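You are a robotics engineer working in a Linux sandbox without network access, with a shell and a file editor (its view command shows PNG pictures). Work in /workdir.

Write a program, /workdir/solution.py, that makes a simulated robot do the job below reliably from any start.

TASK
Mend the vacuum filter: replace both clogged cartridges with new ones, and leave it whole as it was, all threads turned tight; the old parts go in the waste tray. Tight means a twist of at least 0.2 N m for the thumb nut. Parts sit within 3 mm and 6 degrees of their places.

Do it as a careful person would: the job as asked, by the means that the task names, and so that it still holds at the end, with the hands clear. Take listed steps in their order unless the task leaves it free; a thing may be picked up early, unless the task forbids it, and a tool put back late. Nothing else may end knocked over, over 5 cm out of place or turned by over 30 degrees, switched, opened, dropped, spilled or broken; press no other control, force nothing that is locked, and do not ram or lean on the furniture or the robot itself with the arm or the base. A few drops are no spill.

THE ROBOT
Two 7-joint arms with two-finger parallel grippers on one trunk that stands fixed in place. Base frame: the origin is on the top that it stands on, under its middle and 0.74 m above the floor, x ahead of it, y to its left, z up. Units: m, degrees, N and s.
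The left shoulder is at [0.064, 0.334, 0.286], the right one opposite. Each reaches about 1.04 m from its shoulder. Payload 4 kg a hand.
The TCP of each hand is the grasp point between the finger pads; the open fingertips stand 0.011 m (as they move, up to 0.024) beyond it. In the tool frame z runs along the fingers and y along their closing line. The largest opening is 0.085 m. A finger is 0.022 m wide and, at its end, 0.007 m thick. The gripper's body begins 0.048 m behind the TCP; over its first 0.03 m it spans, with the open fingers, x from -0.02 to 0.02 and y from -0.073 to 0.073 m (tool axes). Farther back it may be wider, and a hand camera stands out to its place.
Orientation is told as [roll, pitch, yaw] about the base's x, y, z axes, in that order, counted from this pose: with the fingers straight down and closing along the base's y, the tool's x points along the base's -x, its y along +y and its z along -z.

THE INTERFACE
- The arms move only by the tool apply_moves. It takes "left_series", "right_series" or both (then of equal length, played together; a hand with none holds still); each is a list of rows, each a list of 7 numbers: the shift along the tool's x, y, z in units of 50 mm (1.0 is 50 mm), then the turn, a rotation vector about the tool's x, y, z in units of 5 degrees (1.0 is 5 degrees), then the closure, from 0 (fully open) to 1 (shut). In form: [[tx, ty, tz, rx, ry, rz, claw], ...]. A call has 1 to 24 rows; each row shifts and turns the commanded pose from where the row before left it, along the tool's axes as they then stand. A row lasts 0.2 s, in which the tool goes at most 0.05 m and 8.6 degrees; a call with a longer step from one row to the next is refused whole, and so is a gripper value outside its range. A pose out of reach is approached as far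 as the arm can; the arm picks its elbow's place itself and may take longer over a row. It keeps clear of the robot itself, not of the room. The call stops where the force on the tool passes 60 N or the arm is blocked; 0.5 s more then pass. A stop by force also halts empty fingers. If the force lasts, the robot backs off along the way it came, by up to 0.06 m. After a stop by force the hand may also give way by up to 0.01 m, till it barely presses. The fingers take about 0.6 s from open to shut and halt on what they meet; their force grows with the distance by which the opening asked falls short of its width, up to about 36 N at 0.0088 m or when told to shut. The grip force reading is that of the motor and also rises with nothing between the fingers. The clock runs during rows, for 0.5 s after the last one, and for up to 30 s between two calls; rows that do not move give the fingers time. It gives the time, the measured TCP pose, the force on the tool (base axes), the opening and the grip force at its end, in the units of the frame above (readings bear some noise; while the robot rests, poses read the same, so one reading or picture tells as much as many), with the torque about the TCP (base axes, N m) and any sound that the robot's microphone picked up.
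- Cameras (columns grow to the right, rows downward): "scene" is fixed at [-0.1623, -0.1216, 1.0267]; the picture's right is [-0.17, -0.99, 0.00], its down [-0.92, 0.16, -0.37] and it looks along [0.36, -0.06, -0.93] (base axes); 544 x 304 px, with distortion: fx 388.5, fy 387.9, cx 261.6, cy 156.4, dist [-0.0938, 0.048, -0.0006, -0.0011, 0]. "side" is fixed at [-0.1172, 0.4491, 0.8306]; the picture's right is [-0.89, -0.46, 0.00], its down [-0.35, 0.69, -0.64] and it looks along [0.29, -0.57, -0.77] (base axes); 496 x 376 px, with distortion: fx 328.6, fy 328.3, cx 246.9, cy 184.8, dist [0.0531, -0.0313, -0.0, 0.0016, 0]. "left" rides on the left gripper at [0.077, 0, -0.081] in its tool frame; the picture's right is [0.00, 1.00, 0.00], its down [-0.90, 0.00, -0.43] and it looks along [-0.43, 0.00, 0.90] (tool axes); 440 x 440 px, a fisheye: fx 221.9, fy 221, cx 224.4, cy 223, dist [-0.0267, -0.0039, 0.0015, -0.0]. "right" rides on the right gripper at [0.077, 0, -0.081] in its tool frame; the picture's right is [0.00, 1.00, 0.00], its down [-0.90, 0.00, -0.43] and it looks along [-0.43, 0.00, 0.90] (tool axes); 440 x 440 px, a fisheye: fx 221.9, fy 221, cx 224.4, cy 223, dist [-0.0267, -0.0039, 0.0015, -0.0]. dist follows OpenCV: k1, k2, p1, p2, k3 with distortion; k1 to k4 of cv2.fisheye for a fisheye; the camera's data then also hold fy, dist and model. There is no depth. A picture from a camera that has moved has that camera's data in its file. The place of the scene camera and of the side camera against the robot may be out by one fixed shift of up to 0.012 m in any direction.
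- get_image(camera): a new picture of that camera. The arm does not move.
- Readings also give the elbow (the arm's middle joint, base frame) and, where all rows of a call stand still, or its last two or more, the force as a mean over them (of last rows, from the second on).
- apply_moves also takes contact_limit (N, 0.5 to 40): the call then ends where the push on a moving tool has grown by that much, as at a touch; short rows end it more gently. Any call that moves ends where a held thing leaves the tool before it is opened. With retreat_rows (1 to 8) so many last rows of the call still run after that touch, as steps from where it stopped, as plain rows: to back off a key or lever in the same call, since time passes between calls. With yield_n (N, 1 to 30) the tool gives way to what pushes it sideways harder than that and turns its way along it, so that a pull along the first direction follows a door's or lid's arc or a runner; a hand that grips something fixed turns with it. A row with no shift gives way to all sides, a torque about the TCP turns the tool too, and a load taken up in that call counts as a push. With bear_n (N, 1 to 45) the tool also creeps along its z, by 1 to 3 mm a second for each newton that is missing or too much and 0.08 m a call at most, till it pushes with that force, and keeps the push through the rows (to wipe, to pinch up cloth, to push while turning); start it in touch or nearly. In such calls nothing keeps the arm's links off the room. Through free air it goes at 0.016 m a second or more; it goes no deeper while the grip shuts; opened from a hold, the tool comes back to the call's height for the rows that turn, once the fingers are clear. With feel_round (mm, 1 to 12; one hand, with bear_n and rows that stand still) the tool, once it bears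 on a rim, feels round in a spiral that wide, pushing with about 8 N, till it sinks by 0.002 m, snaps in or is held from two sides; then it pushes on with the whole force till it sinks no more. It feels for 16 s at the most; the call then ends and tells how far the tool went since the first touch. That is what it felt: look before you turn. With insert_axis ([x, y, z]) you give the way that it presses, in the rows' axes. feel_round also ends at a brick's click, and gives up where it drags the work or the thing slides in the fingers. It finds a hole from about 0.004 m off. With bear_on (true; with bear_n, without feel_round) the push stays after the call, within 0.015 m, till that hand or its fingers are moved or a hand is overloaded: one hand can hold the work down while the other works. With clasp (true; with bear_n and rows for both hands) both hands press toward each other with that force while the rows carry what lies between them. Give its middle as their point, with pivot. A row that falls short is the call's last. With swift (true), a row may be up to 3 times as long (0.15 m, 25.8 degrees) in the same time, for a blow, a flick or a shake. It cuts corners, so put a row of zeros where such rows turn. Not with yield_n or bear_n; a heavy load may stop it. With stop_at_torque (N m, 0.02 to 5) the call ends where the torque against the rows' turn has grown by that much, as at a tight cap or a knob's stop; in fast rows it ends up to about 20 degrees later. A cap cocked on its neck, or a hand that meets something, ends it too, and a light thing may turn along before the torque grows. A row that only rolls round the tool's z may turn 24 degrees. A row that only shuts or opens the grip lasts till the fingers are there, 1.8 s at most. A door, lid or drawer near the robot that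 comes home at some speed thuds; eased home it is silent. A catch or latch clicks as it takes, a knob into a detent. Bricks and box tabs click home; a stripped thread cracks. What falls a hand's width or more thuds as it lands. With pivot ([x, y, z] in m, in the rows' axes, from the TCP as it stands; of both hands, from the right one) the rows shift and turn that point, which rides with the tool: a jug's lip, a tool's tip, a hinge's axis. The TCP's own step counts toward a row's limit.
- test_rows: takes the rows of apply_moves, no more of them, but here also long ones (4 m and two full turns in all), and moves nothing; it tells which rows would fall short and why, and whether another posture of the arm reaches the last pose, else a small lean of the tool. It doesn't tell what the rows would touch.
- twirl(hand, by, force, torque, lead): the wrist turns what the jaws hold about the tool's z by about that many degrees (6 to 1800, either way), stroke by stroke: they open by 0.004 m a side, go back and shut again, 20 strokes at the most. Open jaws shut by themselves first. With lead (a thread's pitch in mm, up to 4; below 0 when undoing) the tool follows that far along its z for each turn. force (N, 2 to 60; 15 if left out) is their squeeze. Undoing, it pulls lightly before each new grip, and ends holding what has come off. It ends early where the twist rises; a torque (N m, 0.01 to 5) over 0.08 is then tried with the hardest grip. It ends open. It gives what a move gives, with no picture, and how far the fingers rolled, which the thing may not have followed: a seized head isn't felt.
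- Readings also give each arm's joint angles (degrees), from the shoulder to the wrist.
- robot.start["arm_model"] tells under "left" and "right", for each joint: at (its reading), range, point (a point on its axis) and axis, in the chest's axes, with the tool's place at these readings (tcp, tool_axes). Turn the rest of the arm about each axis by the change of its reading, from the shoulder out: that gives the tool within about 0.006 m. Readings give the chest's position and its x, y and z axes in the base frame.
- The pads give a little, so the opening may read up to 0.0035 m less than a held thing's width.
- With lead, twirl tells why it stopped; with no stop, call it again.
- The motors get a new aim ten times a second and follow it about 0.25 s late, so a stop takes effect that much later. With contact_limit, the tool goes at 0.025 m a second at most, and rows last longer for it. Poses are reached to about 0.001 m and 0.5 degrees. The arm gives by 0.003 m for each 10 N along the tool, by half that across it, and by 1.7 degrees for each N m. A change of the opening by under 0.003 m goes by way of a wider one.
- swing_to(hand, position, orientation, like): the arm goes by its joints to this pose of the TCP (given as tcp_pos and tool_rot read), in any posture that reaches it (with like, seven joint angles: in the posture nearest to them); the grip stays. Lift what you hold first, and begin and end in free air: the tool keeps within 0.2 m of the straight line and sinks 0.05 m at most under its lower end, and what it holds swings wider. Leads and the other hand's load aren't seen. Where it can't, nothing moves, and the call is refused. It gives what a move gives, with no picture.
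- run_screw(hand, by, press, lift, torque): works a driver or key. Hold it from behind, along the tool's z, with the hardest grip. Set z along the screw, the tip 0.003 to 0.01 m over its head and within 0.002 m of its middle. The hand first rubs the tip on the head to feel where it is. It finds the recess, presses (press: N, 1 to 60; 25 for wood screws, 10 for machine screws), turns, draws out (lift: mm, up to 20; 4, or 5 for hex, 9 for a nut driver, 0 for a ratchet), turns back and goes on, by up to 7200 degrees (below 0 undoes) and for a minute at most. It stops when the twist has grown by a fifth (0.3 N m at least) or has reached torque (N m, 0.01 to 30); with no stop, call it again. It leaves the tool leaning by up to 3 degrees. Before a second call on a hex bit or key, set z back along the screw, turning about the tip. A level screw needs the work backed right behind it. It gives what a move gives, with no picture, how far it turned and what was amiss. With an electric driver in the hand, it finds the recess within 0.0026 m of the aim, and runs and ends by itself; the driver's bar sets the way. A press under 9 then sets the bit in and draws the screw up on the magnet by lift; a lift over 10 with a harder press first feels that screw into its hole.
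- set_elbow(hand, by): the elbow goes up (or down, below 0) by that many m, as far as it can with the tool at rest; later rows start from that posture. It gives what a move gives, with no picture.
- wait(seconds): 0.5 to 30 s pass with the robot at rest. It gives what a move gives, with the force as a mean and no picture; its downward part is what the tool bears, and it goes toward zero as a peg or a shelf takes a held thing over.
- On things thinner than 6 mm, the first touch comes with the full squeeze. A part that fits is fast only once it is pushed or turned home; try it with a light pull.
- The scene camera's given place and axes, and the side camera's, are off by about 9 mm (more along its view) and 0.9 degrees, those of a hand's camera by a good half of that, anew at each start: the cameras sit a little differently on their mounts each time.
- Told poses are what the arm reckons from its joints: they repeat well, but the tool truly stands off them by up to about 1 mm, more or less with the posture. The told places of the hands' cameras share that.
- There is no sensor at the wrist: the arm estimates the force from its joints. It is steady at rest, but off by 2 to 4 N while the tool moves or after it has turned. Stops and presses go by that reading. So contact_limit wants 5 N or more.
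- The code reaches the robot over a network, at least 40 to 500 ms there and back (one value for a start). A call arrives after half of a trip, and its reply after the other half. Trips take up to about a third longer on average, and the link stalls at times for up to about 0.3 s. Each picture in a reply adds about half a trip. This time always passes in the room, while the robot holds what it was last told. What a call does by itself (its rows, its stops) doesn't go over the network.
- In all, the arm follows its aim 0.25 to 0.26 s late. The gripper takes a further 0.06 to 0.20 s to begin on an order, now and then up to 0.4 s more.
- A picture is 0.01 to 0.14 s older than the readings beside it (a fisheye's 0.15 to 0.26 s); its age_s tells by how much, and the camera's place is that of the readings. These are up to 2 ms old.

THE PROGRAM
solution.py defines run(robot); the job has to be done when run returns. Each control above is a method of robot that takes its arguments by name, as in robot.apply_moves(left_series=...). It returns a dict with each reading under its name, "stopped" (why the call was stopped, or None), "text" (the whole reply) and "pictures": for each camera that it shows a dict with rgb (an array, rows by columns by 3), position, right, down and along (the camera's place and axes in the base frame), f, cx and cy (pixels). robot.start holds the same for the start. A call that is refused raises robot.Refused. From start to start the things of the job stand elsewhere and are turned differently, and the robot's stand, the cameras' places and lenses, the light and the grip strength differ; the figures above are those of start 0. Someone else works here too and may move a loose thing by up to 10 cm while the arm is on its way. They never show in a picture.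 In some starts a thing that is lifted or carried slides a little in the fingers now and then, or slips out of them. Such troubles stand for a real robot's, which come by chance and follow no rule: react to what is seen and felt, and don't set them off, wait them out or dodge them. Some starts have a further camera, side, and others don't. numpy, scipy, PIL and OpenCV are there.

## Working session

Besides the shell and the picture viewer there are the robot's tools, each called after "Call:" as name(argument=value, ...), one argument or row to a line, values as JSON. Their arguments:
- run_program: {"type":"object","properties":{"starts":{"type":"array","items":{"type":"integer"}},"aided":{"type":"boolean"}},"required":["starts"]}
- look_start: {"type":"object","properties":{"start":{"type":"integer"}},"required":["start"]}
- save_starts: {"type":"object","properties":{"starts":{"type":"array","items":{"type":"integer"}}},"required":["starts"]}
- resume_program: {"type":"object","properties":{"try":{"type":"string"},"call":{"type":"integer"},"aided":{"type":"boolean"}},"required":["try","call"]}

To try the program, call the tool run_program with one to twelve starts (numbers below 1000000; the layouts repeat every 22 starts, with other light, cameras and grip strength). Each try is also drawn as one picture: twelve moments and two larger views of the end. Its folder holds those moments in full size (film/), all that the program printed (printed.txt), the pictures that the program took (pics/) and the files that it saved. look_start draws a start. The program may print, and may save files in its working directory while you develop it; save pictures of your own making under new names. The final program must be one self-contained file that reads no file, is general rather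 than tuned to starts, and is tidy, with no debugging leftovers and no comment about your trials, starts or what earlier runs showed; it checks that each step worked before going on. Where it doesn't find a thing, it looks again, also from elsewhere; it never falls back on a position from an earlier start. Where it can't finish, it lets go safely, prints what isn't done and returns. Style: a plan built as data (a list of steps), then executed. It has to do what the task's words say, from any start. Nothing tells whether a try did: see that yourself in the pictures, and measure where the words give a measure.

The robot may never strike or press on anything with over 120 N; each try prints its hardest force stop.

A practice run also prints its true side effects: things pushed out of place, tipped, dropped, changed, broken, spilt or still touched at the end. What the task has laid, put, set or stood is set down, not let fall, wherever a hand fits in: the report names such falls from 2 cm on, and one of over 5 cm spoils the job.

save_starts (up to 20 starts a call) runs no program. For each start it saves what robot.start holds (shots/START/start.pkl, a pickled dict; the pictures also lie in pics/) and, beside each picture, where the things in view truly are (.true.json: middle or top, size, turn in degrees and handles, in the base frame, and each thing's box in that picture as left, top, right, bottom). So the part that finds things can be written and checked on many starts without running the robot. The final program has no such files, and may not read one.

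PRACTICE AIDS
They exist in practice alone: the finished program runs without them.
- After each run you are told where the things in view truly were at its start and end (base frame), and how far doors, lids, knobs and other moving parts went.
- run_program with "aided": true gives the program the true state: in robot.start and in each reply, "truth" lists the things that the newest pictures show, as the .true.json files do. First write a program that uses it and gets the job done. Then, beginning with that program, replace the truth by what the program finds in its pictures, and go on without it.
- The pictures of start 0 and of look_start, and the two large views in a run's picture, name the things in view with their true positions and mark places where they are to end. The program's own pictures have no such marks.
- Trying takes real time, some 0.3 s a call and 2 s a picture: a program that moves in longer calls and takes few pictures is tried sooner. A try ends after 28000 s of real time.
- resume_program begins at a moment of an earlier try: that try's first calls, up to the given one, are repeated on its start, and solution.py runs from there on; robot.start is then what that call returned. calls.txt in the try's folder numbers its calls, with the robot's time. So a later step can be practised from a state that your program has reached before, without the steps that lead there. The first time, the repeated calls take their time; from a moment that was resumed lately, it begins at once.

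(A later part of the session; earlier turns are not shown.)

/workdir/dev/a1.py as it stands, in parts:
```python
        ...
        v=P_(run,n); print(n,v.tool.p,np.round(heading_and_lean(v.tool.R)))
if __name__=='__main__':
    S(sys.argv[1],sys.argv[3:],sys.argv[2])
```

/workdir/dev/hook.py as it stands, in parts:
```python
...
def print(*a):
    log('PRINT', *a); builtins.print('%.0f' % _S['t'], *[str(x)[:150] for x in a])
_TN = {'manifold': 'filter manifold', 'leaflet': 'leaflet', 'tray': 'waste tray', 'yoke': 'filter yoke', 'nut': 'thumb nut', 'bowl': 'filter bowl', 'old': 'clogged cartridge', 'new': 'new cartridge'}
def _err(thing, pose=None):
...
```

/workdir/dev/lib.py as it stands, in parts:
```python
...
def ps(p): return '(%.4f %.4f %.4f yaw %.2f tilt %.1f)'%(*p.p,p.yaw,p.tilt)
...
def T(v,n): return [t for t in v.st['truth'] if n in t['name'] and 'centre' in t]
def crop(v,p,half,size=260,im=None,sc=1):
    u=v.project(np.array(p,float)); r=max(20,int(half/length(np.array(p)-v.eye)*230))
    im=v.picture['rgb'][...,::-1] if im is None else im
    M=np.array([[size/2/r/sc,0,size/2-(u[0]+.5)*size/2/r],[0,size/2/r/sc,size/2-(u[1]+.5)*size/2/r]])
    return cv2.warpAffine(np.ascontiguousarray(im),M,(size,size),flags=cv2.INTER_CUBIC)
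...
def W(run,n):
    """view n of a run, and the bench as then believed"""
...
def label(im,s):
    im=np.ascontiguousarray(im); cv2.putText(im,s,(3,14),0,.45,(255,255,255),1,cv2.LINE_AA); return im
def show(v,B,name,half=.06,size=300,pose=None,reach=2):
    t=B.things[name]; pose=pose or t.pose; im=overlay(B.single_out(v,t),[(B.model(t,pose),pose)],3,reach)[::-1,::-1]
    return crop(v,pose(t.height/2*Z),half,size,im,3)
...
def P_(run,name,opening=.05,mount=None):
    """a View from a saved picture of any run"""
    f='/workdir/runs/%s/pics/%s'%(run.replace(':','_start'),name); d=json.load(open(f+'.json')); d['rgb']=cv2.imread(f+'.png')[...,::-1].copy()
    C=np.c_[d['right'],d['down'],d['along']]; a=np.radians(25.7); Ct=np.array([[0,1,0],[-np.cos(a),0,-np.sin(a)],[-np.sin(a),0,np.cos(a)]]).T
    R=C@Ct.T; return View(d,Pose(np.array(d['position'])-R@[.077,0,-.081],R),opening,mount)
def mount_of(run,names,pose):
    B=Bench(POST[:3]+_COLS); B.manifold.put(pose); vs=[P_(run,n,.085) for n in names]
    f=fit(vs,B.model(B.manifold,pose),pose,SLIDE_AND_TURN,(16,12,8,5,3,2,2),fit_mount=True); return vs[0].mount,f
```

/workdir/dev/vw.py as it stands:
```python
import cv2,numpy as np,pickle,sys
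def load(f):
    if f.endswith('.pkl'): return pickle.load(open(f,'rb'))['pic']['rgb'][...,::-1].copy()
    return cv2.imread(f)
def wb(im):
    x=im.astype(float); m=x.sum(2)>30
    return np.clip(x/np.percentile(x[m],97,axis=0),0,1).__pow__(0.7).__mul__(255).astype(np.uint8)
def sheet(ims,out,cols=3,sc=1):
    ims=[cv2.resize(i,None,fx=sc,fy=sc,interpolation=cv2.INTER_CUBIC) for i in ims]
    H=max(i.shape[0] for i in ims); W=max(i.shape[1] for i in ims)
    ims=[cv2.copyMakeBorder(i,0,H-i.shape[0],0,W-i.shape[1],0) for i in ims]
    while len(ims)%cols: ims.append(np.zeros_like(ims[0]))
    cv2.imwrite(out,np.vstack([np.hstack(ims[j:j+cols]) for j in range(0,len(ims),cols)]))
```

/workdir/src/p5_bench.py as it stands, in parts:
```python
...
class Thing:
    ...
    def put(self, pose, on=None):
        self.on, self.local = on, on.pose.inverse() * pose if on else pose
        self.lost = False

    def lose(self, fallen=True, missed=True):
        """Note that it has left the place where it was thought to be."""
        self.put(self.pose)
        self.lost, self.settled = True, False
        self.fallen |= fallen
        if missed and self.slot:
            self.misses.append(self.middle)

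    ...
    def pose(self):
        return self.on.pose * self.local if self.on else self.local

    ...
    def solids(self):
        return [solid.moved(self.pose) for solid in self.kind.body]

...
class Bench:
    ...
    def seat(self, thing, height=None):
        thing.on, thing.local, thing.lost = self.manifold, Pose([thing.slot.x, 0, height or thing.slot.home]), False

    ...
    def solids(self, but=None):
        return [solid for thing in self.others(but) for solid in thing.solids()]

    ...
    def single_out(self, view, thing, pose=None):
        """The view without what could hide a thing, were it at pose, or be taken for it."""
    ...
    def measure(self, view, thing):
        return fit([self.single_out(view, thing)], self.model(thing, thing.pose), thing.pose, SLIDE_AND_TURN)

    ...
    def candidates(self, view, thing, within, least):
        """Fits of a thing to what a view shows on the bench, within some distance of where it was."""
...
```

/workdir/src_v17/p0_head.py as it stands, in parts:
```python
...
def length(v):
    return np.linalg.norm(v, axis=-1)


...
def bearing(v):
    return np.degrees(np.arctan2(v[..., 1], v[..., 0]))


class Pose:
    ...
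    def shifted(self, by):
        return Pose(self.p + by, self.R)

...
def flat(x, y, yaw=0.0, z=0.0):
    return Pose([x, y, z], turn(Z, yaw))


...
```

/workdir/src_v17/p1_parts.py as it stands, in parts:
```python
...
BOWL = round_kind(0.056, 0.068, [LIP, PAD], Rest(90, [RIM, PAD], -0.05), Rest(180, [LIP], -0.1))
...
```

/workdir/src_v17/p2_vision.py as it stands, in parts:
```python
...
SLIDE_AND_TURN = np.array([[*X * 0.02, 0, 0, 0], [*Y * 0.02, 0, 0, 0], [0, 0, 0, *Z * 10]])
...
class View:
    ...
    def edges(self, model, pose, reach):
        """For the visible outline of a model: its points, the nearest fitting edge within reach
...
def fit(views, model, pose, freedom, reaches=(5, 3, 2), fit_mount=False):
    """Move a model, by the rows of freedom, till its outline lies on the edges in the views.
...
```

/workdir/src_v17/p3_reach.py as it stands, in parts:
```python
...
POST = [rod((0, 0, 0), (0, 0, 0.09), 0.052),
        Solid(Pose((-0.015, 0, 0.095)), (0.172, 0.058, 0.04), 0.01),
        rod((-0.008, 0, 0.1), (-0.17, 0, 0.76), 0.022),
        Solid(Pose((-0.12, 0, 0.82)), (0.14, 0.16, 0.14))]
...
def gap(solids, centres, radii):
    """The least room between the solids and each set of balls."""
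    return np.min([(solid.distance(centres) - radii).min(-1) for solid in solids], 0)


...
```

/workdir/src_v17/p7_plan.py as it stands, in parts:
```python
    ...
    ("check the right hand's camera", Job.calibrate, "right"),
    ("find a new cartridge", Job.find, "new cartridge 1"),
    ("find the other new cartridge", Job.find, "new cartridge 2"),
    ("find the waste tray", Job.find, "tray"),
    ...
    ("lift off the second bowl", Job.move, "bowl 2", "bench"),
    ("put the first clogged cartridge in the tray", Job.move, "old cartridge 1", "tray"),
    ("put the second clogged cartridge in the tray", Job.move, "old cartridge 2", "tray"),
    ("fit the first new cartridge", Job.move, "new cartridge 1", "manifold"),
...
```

View /workdir/v/a.png

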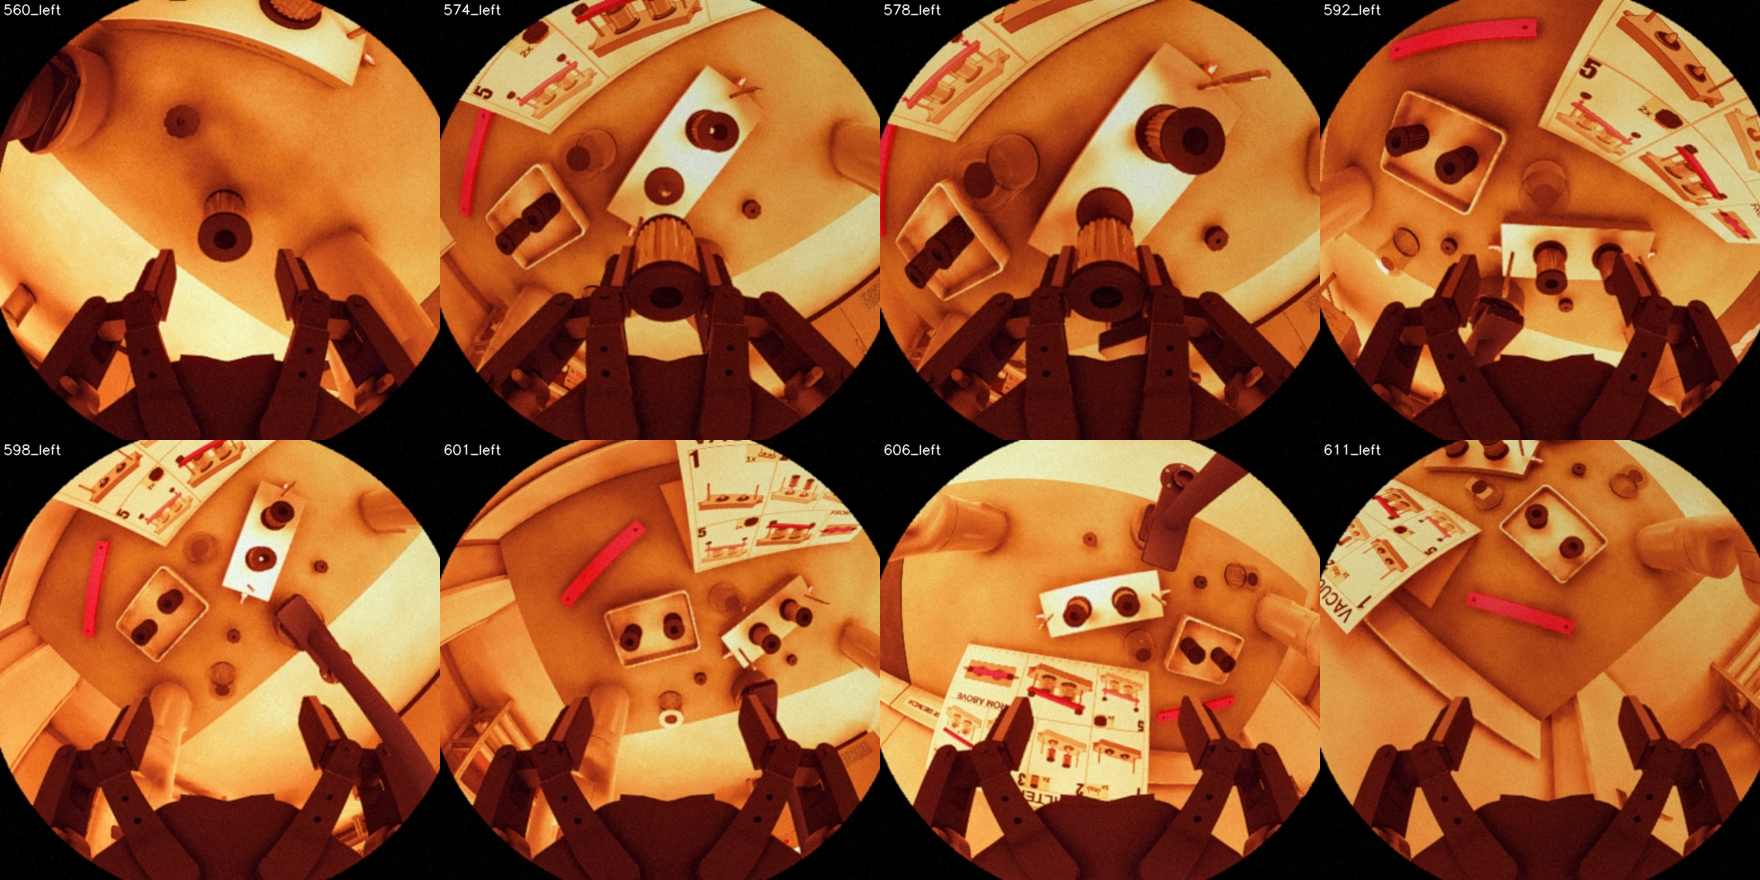

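View /workdir/v/b.png

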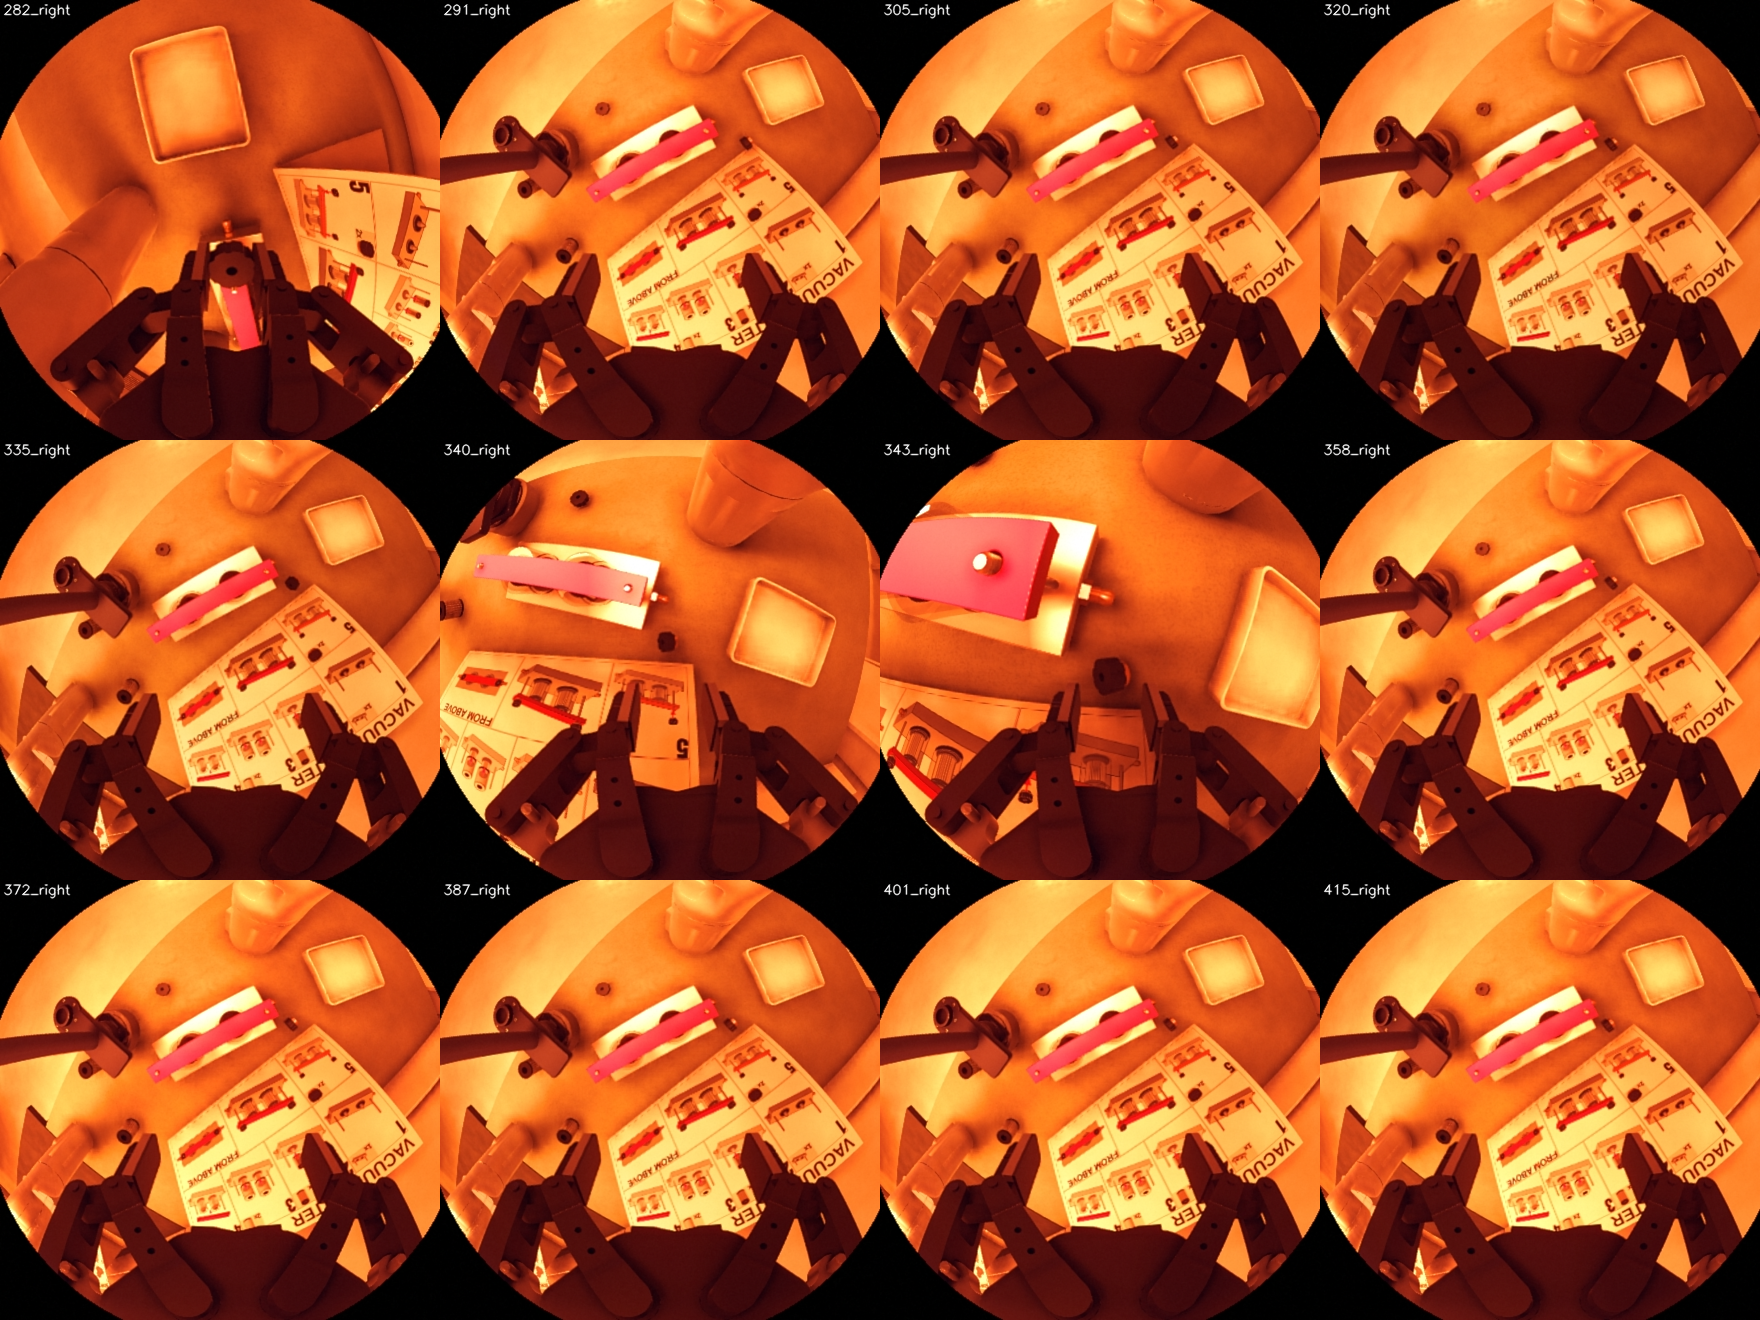

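```bash
cd /workdir/dev; cat > a2.py <<'E'
from lib import *
run='027:204'
m,f=mount_of(run,['072_left','077_left','082_left'],flat(.163,-.062,-63)); print(m,f.match)
B=Bench(POST[:3]+_COLS); B.manifold.put(flat(.164,-.061,-64)); B.leaflet.put(flat(.4,-.126,-85)); B.tray.put(flat(.202,.18,-90))
t=B.things
for n,p in {'bowl 1':(.227,.033),'bowl 2':(.019,.193),'nut 1':(.067,.113),'nut 2':(.052,-.112),'yoke':(.355,.242,-64)}.items(): t[n].put(flat(*p))
t['old cartridge 1'].put(flat(.203,.221,0,.004),B.tray); t['old cartridge 2'].put(flat(.203,.14,0,.004),B.tray); B.seat(t['new cartridge 1']); B.seat(t['new cartridge 2'])
if __name__=='__main__':
  ims=[]
  for n in ['313_right','319_right','574_left','578_left','592_left','598_left','601_left','606_left']:
    if 'right' in n: continue
    v=P_(run,n,.08,m); f=B.measure(v,t['bowl 1']); 
    e=[B.single_out(v,t['bowl 1']).edges([pc],f.pose,2)[3] for pc in BOWL.outline]
    print(n,ps(f.pose),round(f.match,2),round(f.seen,2),[np.percentile(x,[10,50,90]).round(3) if len(x) else 0 for x in e])
    ims+= [crop(v,t['bowl 1'].middle,.06,300),show(v,B,'bowl 1',pose=f.pose)]
  sheet(ims[::2]+ims[1::2],'../v/a.png',6)
E
python3 a2.py
```

```text
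[-0.0002  0.0024 -0.0046 -0.6387  0.1     0.0504] 0.8798519145894763Traceback (most recent call last):
  File "/workdir/dev/a2.py", line 4, in <module>
    B=Bench(POST[:3]+_COLS); B.manifold.put(flat(.164,-.061,-64)); B.leaflet.put(flat(.4,-.126,-85)); B.tray.put(flat(.202,.18,-90))
                     ^^^^^
NameError: name '_COLS' is not defined
```

View /workdir/v/a.png

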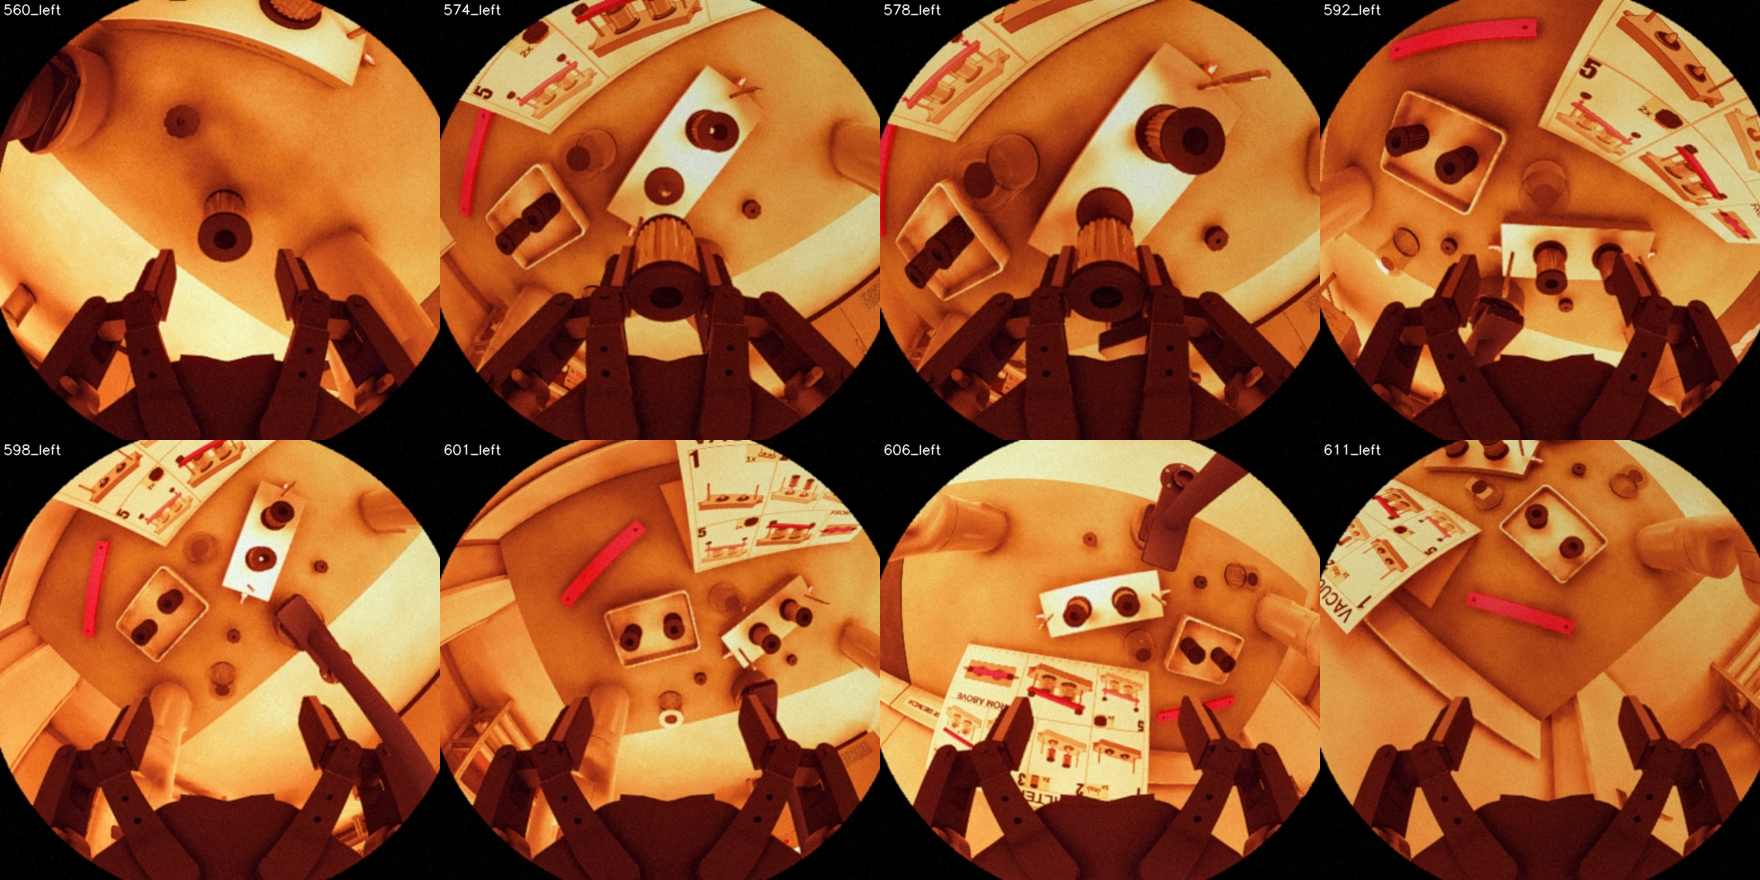

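```bash
cd /workdir/dev; echo 'COLS=_COLS' >> lib.py; sed -i 's/_COLS/COLS/' a2.py; python3 a2.py
```

```text
[-0.0002  0.0024 -0.0046 -0.6387  0.1     0.0504] 0.8798519145894763
574_left (0.2267 0.0329 0.0000 yaw 0.82 tilt 0.0) 0.74 1.0 [array([-0.015,  0.025,  0.191]), array([0.209, 0.244, 0.298])]
578_left (0.2266 0.0333 0.0000 yaw 4.64 tilt 0.0) 0.73 1.0 [array([-0.013,  0.101,  0.387]), array([0.175, 0.259, 0.383])]
592_left (0.2265 0.0320 0.0000 yaw 0.04 tilt 0.0) 0.25 1.0 [array([0.017, 0.068, 0.094]), array([0.033, 0.093, 0.121])]
598_left (0.2269 0.0331 0.0000 yaw 0.40 tilt 0.0) 0.26 1.0 [array([-0.042, -0.007,  0.055]), array([0.062, 0.097, 0.112])]
601_left (0.2263 0.0314 0.0000 yaw 0.11 tilt 0.0) 0.4 1.0 [array([0.005, 0.034, 0.077]), array([0.043, 0.128, 0.169])]
606_left (0.2265 0.0332 0.0000 yaw 0.63 tilt 0.0) 0.69 1.0 [array([-0.012,  0.049,  0.167]), array([0.196, 0.246, 0.268])]
```

View /workdir/v/a.png

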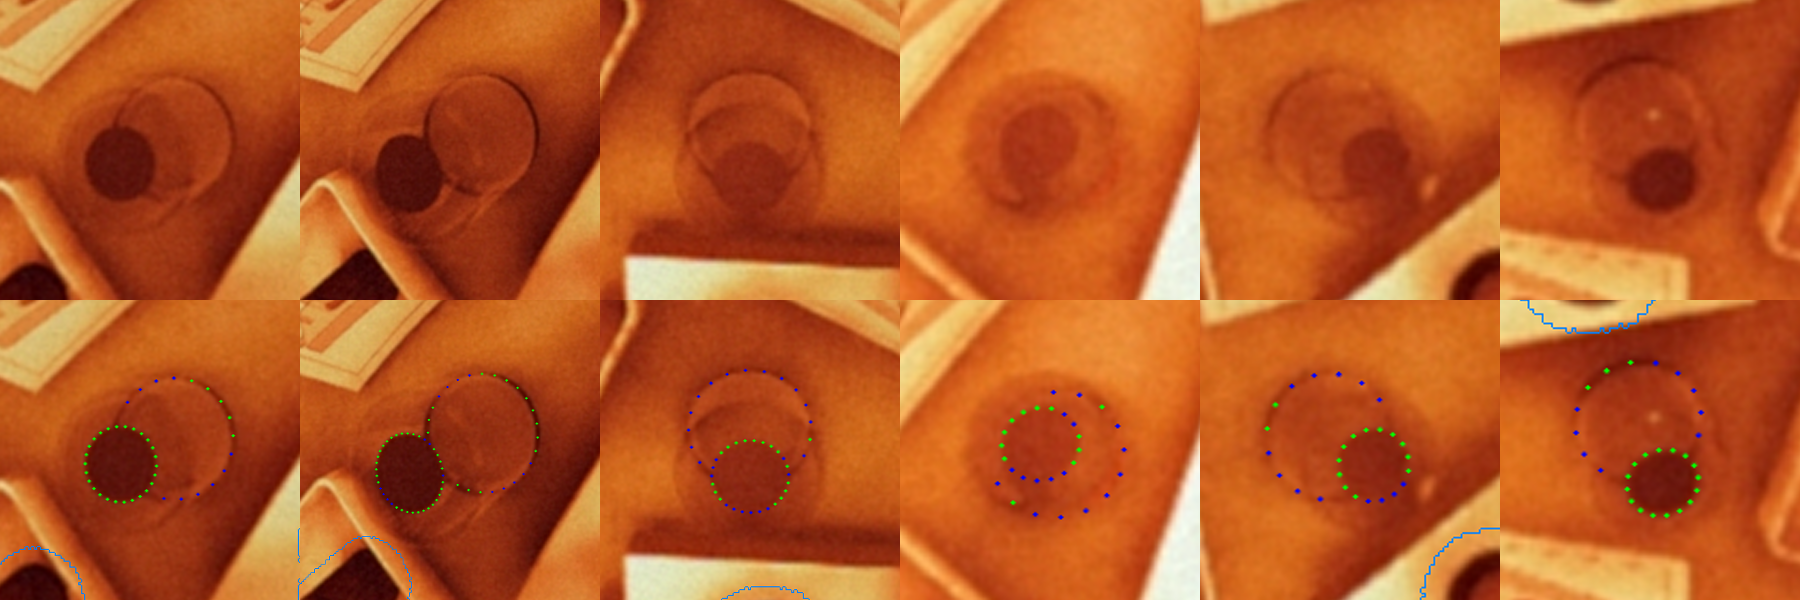

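```bash
cd /workdir/dev; for r in 020 021 022 024 025 026; do echo $r $(ls ../runs/${r}_*/v*.pkl 2>/dev/null | wc -l); done; cat > a3.py <<'E'
from lib import *
rng=np.random.default_rng(0); R=[]
G=(1,1.5,2,3)
fs=sorted(glob.glob('/workdir/runs/02[1246]_*/v*.pkl'))[int(sys.argv[1])::2]
for f in fs:
    try: v,B=W(None,f)
    except Exception as e: continue
    if not v.calibrated: continue
    for n in ('bowl 1','bowl 2'):
        t=B.things[n]
        if t.on or t.lost or t.pose.tilt>5 or length(t.middle-v.eye)>.45: continue
        tr=[x for x in T(v,'filter bowl') if length(t.middle-x['centre'])<.004]
        if not tr: continue
        true=t.pose; a=rng.uniform(0,6.3); off=true.shifted(rng.uniform(.04,.1)*np.array([np.cos(a),np.sin(a),0]))
        free=gap(B.solids(t)+B.stand,(off.p+.02*Z)[None],0)>.035 and off.p[0]>.02
        for kind,P in (('T',true),('F',off))[:1+int(free)]:
            t.put(P); sv=B.single_out(v,t); ms=[];ds=[]
            for g in G:
                sv.shades={**v.shades,'dark':-g*v.light,'line':-g*v.light}
                r=fit([sv],BOWL.outline,P,SLIDE_AND_TURN); ms.append(r.match); ds.append(length((r.pose.p-(tr[0]['centre'] if kind=='T' else P.p))[:2]))
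            if r.seen>.6: R.append((kind,length(t.middle-v.eye),ms,ds,f,n))
        t.put(true)
pickle.dump(R,open('/tmp/bw%s.pkl'%sys.argv[1],'wb'))
E
(timeout 560 python3 a3.py 0 & timeout 560 python3 a3.py 1; wait); cat > a4.py <<'E'
import pickle,numpy as np
R=sum((pickle.load(open('/tmp/bw%d.pkl'%i,'rb')) for i in (0,1)),[])
for lo,hi in ((0,.2),(.2,.3),(.3,.45)):
    for k in 'TF':
        M=np.array([r[2] for r in R if r[0]==k and lo<r[1]<=hi]); D=np.array([r[3] for r in R if r[0]==k and lo<r[1]<=hi])
        print(lo,hi,k,len(M),*['g%d %s'%(i,np.percentile(M[:,i],[0,2,10,50] if k=='T' else [50,90,98,100]).round(2)) for i in range(4)], (np.percentile(D,98,axis=0)*1e3).round(1))
E
python3 a4.py
```

```text
020 622
021 426
022 527
024 0
025 256
026 902
0 0.2 T 117 g0 [0.32 0.33 0.59 0.76] g1 [0.41 0.47 0.65 0.79] g2 [0.47 0.53 0.67 0.8 ] g3 [0.51 0.58 0.69 0.82] [2.8 2.8 2.8 2.8]
0 0.2 F 30 g0 [0.   0.02 0.03 0.03] g1 [0.01 0.02 0.04 0.04] g2 [0.02 0.04 0.06 0.07] g3 [0.04 0.1  0.13 0.16] [13.5  7.9  8.7  7.4]
0.2 0.3 T 275 g0 [0.08 0.35 0.56 0.75] g1 [0.18 0.49 0.62 0.79] g2 [0.26 0.54 0.63 0.81] g3 [0.36 0.57 0.66 0.82] [4.1 4.1 4.1 4.1]
0.2 0.3 F 80 g0 [0.   0.05 0.12 0.19] g1 [0.01 0.08 0.17 0.19] g2 [0.02 0.11 0.2  0.24] g3 [0.04 0.16 0.23 0.24] [11.2 11.7 12.8 11.1]
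0.3 0.45 T 120 g0 [0.04 0.19 0.59 0.82] g1 [0.07 0.23 0.68 0.85] g2 [0.11 0.22 0.72 0.86] g3 [0.2  0.29 0.71 0.87] [7.  8.3 7.2 7.6]
0.3 0.45 F 20 g0 [0.03 0.09 0.12 0.13] g1 [0.06 0.14 0.2  0.21] g2 [0.08 0.18 0.25 0.26] g3 [0.09 0.25 0.31 0.33] [16.7 17.7 17.6 18.3]
```

```bash
cd /workdir/dev; cat > a5.py <<'E'
from a2 import *
b=t['bowl 1']; b.lose(fallen=True); ims=[]
for n in ['598_left','601_left','606_left','611_left']:
    v=P_(run,n,.085,m)
    for f in B.candidates(v,b,.27,.5):
        print(n,ps(f.pose),round(f.match,2),round(f.seen,2)); old=b.pose; b.local=f.pose; ims.append(show(v,B,'bowl 1',pose=f.pose)); b.local=old
if ims: sheet(ims,'../v/a.png',6)
E
python3 a5.py; python3 - <<'E'
import pickle,numpy as np
R=sum((pickle.load(open('/tmp/bw%d.pkl'%i,'rb')) for i in (0,1)),[])
for r in sorted((r for r in R if r[0]=='T'),key=lambda r:r[2][2])[:8]: print(round(r[1],2),np.round(r[2],2),r[4][14:],r[5])
E
```

```text
[-0.0002  0.0024 -0.0046 -0.6387  0.1     0.0504] 0.8798519145894763
598_left (0.1513 0.2193 0.0280 yaw 178.28 tilt 90.0) 0.51 1.0
598_left (0.1463 0.1965 0.0280 yaw -0.56 tilt 90.0) 0.75 0.68
611_left (0.2270 0.0315 0.0000 yaw 0.51 tilt 0.0) 0.75 1.0
0.32 [0.04 0.07 0.11 0.2 ] 021_start37/v030.pkl bowl 1
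0.34 [0.19 0.22 0.15 0.3 ] 026_start125/v030.pkl bowl 1
0.36 [0.17 0.19 0.19 0.22] 021_start28/v034.pkl bowl 1
0.25 [0.08 0.18 0.26 0.36] 026_start129/v046.pkl bowl 1
0.31 [0.18 0.26 0.28 0.28] 021_start28/v030.pkl bowl 1
0.25 [0.15 0.2  0.29 0.42] 026_start122/v042.pkl bowl 1
0.34 [0.28 0.34 0.35 0.37] 026_start117/v027.pkl bowl 1
0.38 [0.35 0.35 0.36 0.39] 021_start33/v043.pkl bowl 2
```

View /workdir/v/a.png

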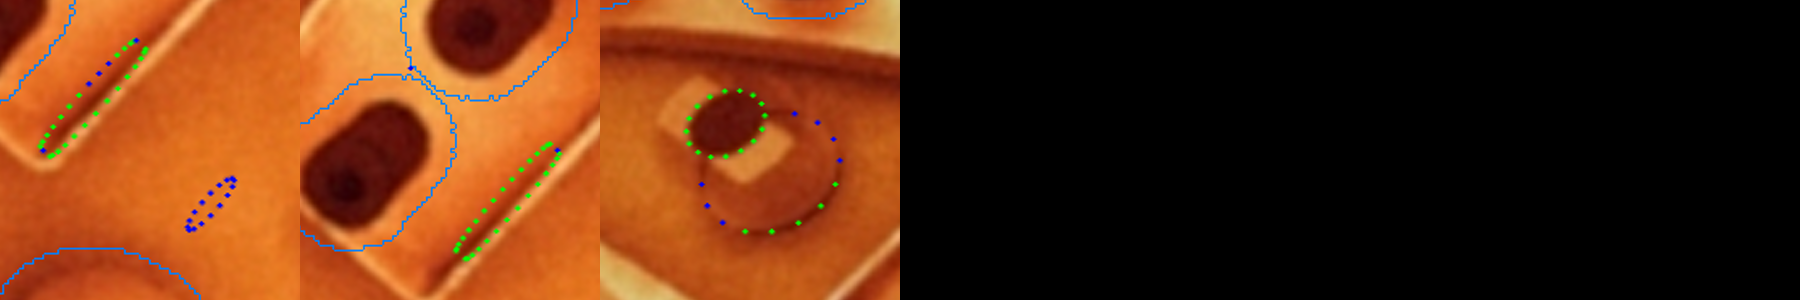

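```bash
cd /workdir/dev; cat > a6.py <<'E'
from lib import *
run='027:200'
m,f=mount_of(run,['019_right','024_right','029_right'],flat(.149,.131,-105)); print(m,f.match)
B=Bench(POST[:3]+COLS); B.manifold.put(flat(.15,.131,-106)); B.leaflet.put(flat(.355,.076,-94)); B.tray.put(flat(.227,.431,-107))
t=B.things
for n,p in {'nut 1':(.02,.129),'nut 2':(.236,.245),'new cartridge 1':(.156,-.161),'new cartridge 2':(-.002,-.093)}.items(): t[n].put(flat(*p))
if __name__=='__main__':
  ims=[]; b=t['nut 2']; b.fallen=True
  for n in ['291_right','305_right','320_right','335_right','340_right','343_right','358_right','372_right','415_right']:
    v=P_(run,n,.085 if n[:2]!='34' else .04,m); F=list(B.candidates(v,b,.05,.3)); row=[]
    for tilt in (0,90,180):
        g=[f for f in F if abs(f.pose.tilt-tilt)<5]
        if not g: row.append(np.zeros((190,190,3),np.uint8)); continue
        f=max(g,key=lambda f:f.match*f.seen); old=b.pose; b.local=f.pose; row.append(label(show(v,B,'nut 2',.03,190,pose=f.pose),'%s %.2f'%(n[:3],f.match))); 
        if tilt==90: print(n,b.middle,bearing(b.axis).round())
        b.local=old
    ims.append([crop(v,b.middle+[.003,.005,0],.03,190)]+row)
  sheet([r[k] for k in range(4) for r in ims],'../v/a.png',9)
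E
python3 a6.py
```

```text
[-0.0041  0.0049 -0.0105 -0.3005  0.101   0.025 ] 0.9105244405585325
291_right [0.2607 0.2814 0.0135] -94.0
305_right [0.2397 0.2589 0.0135] -94.0
320_right [0.2402 0.2543 0.0135] -91.0
335_right [0.2437 0.2588 0.0135] -137.0
340_right [0.1982 0.2362 0.0435] 74.0
343_right [0.2432 0.2589 0.0135] -121.0
358_right [0.2404 0.2569 0.0135] -91.0
372_right [0.2399 0.255  0.0135] -89.0
415_right [0.2388 0.2492 0.0135] -97.0
```

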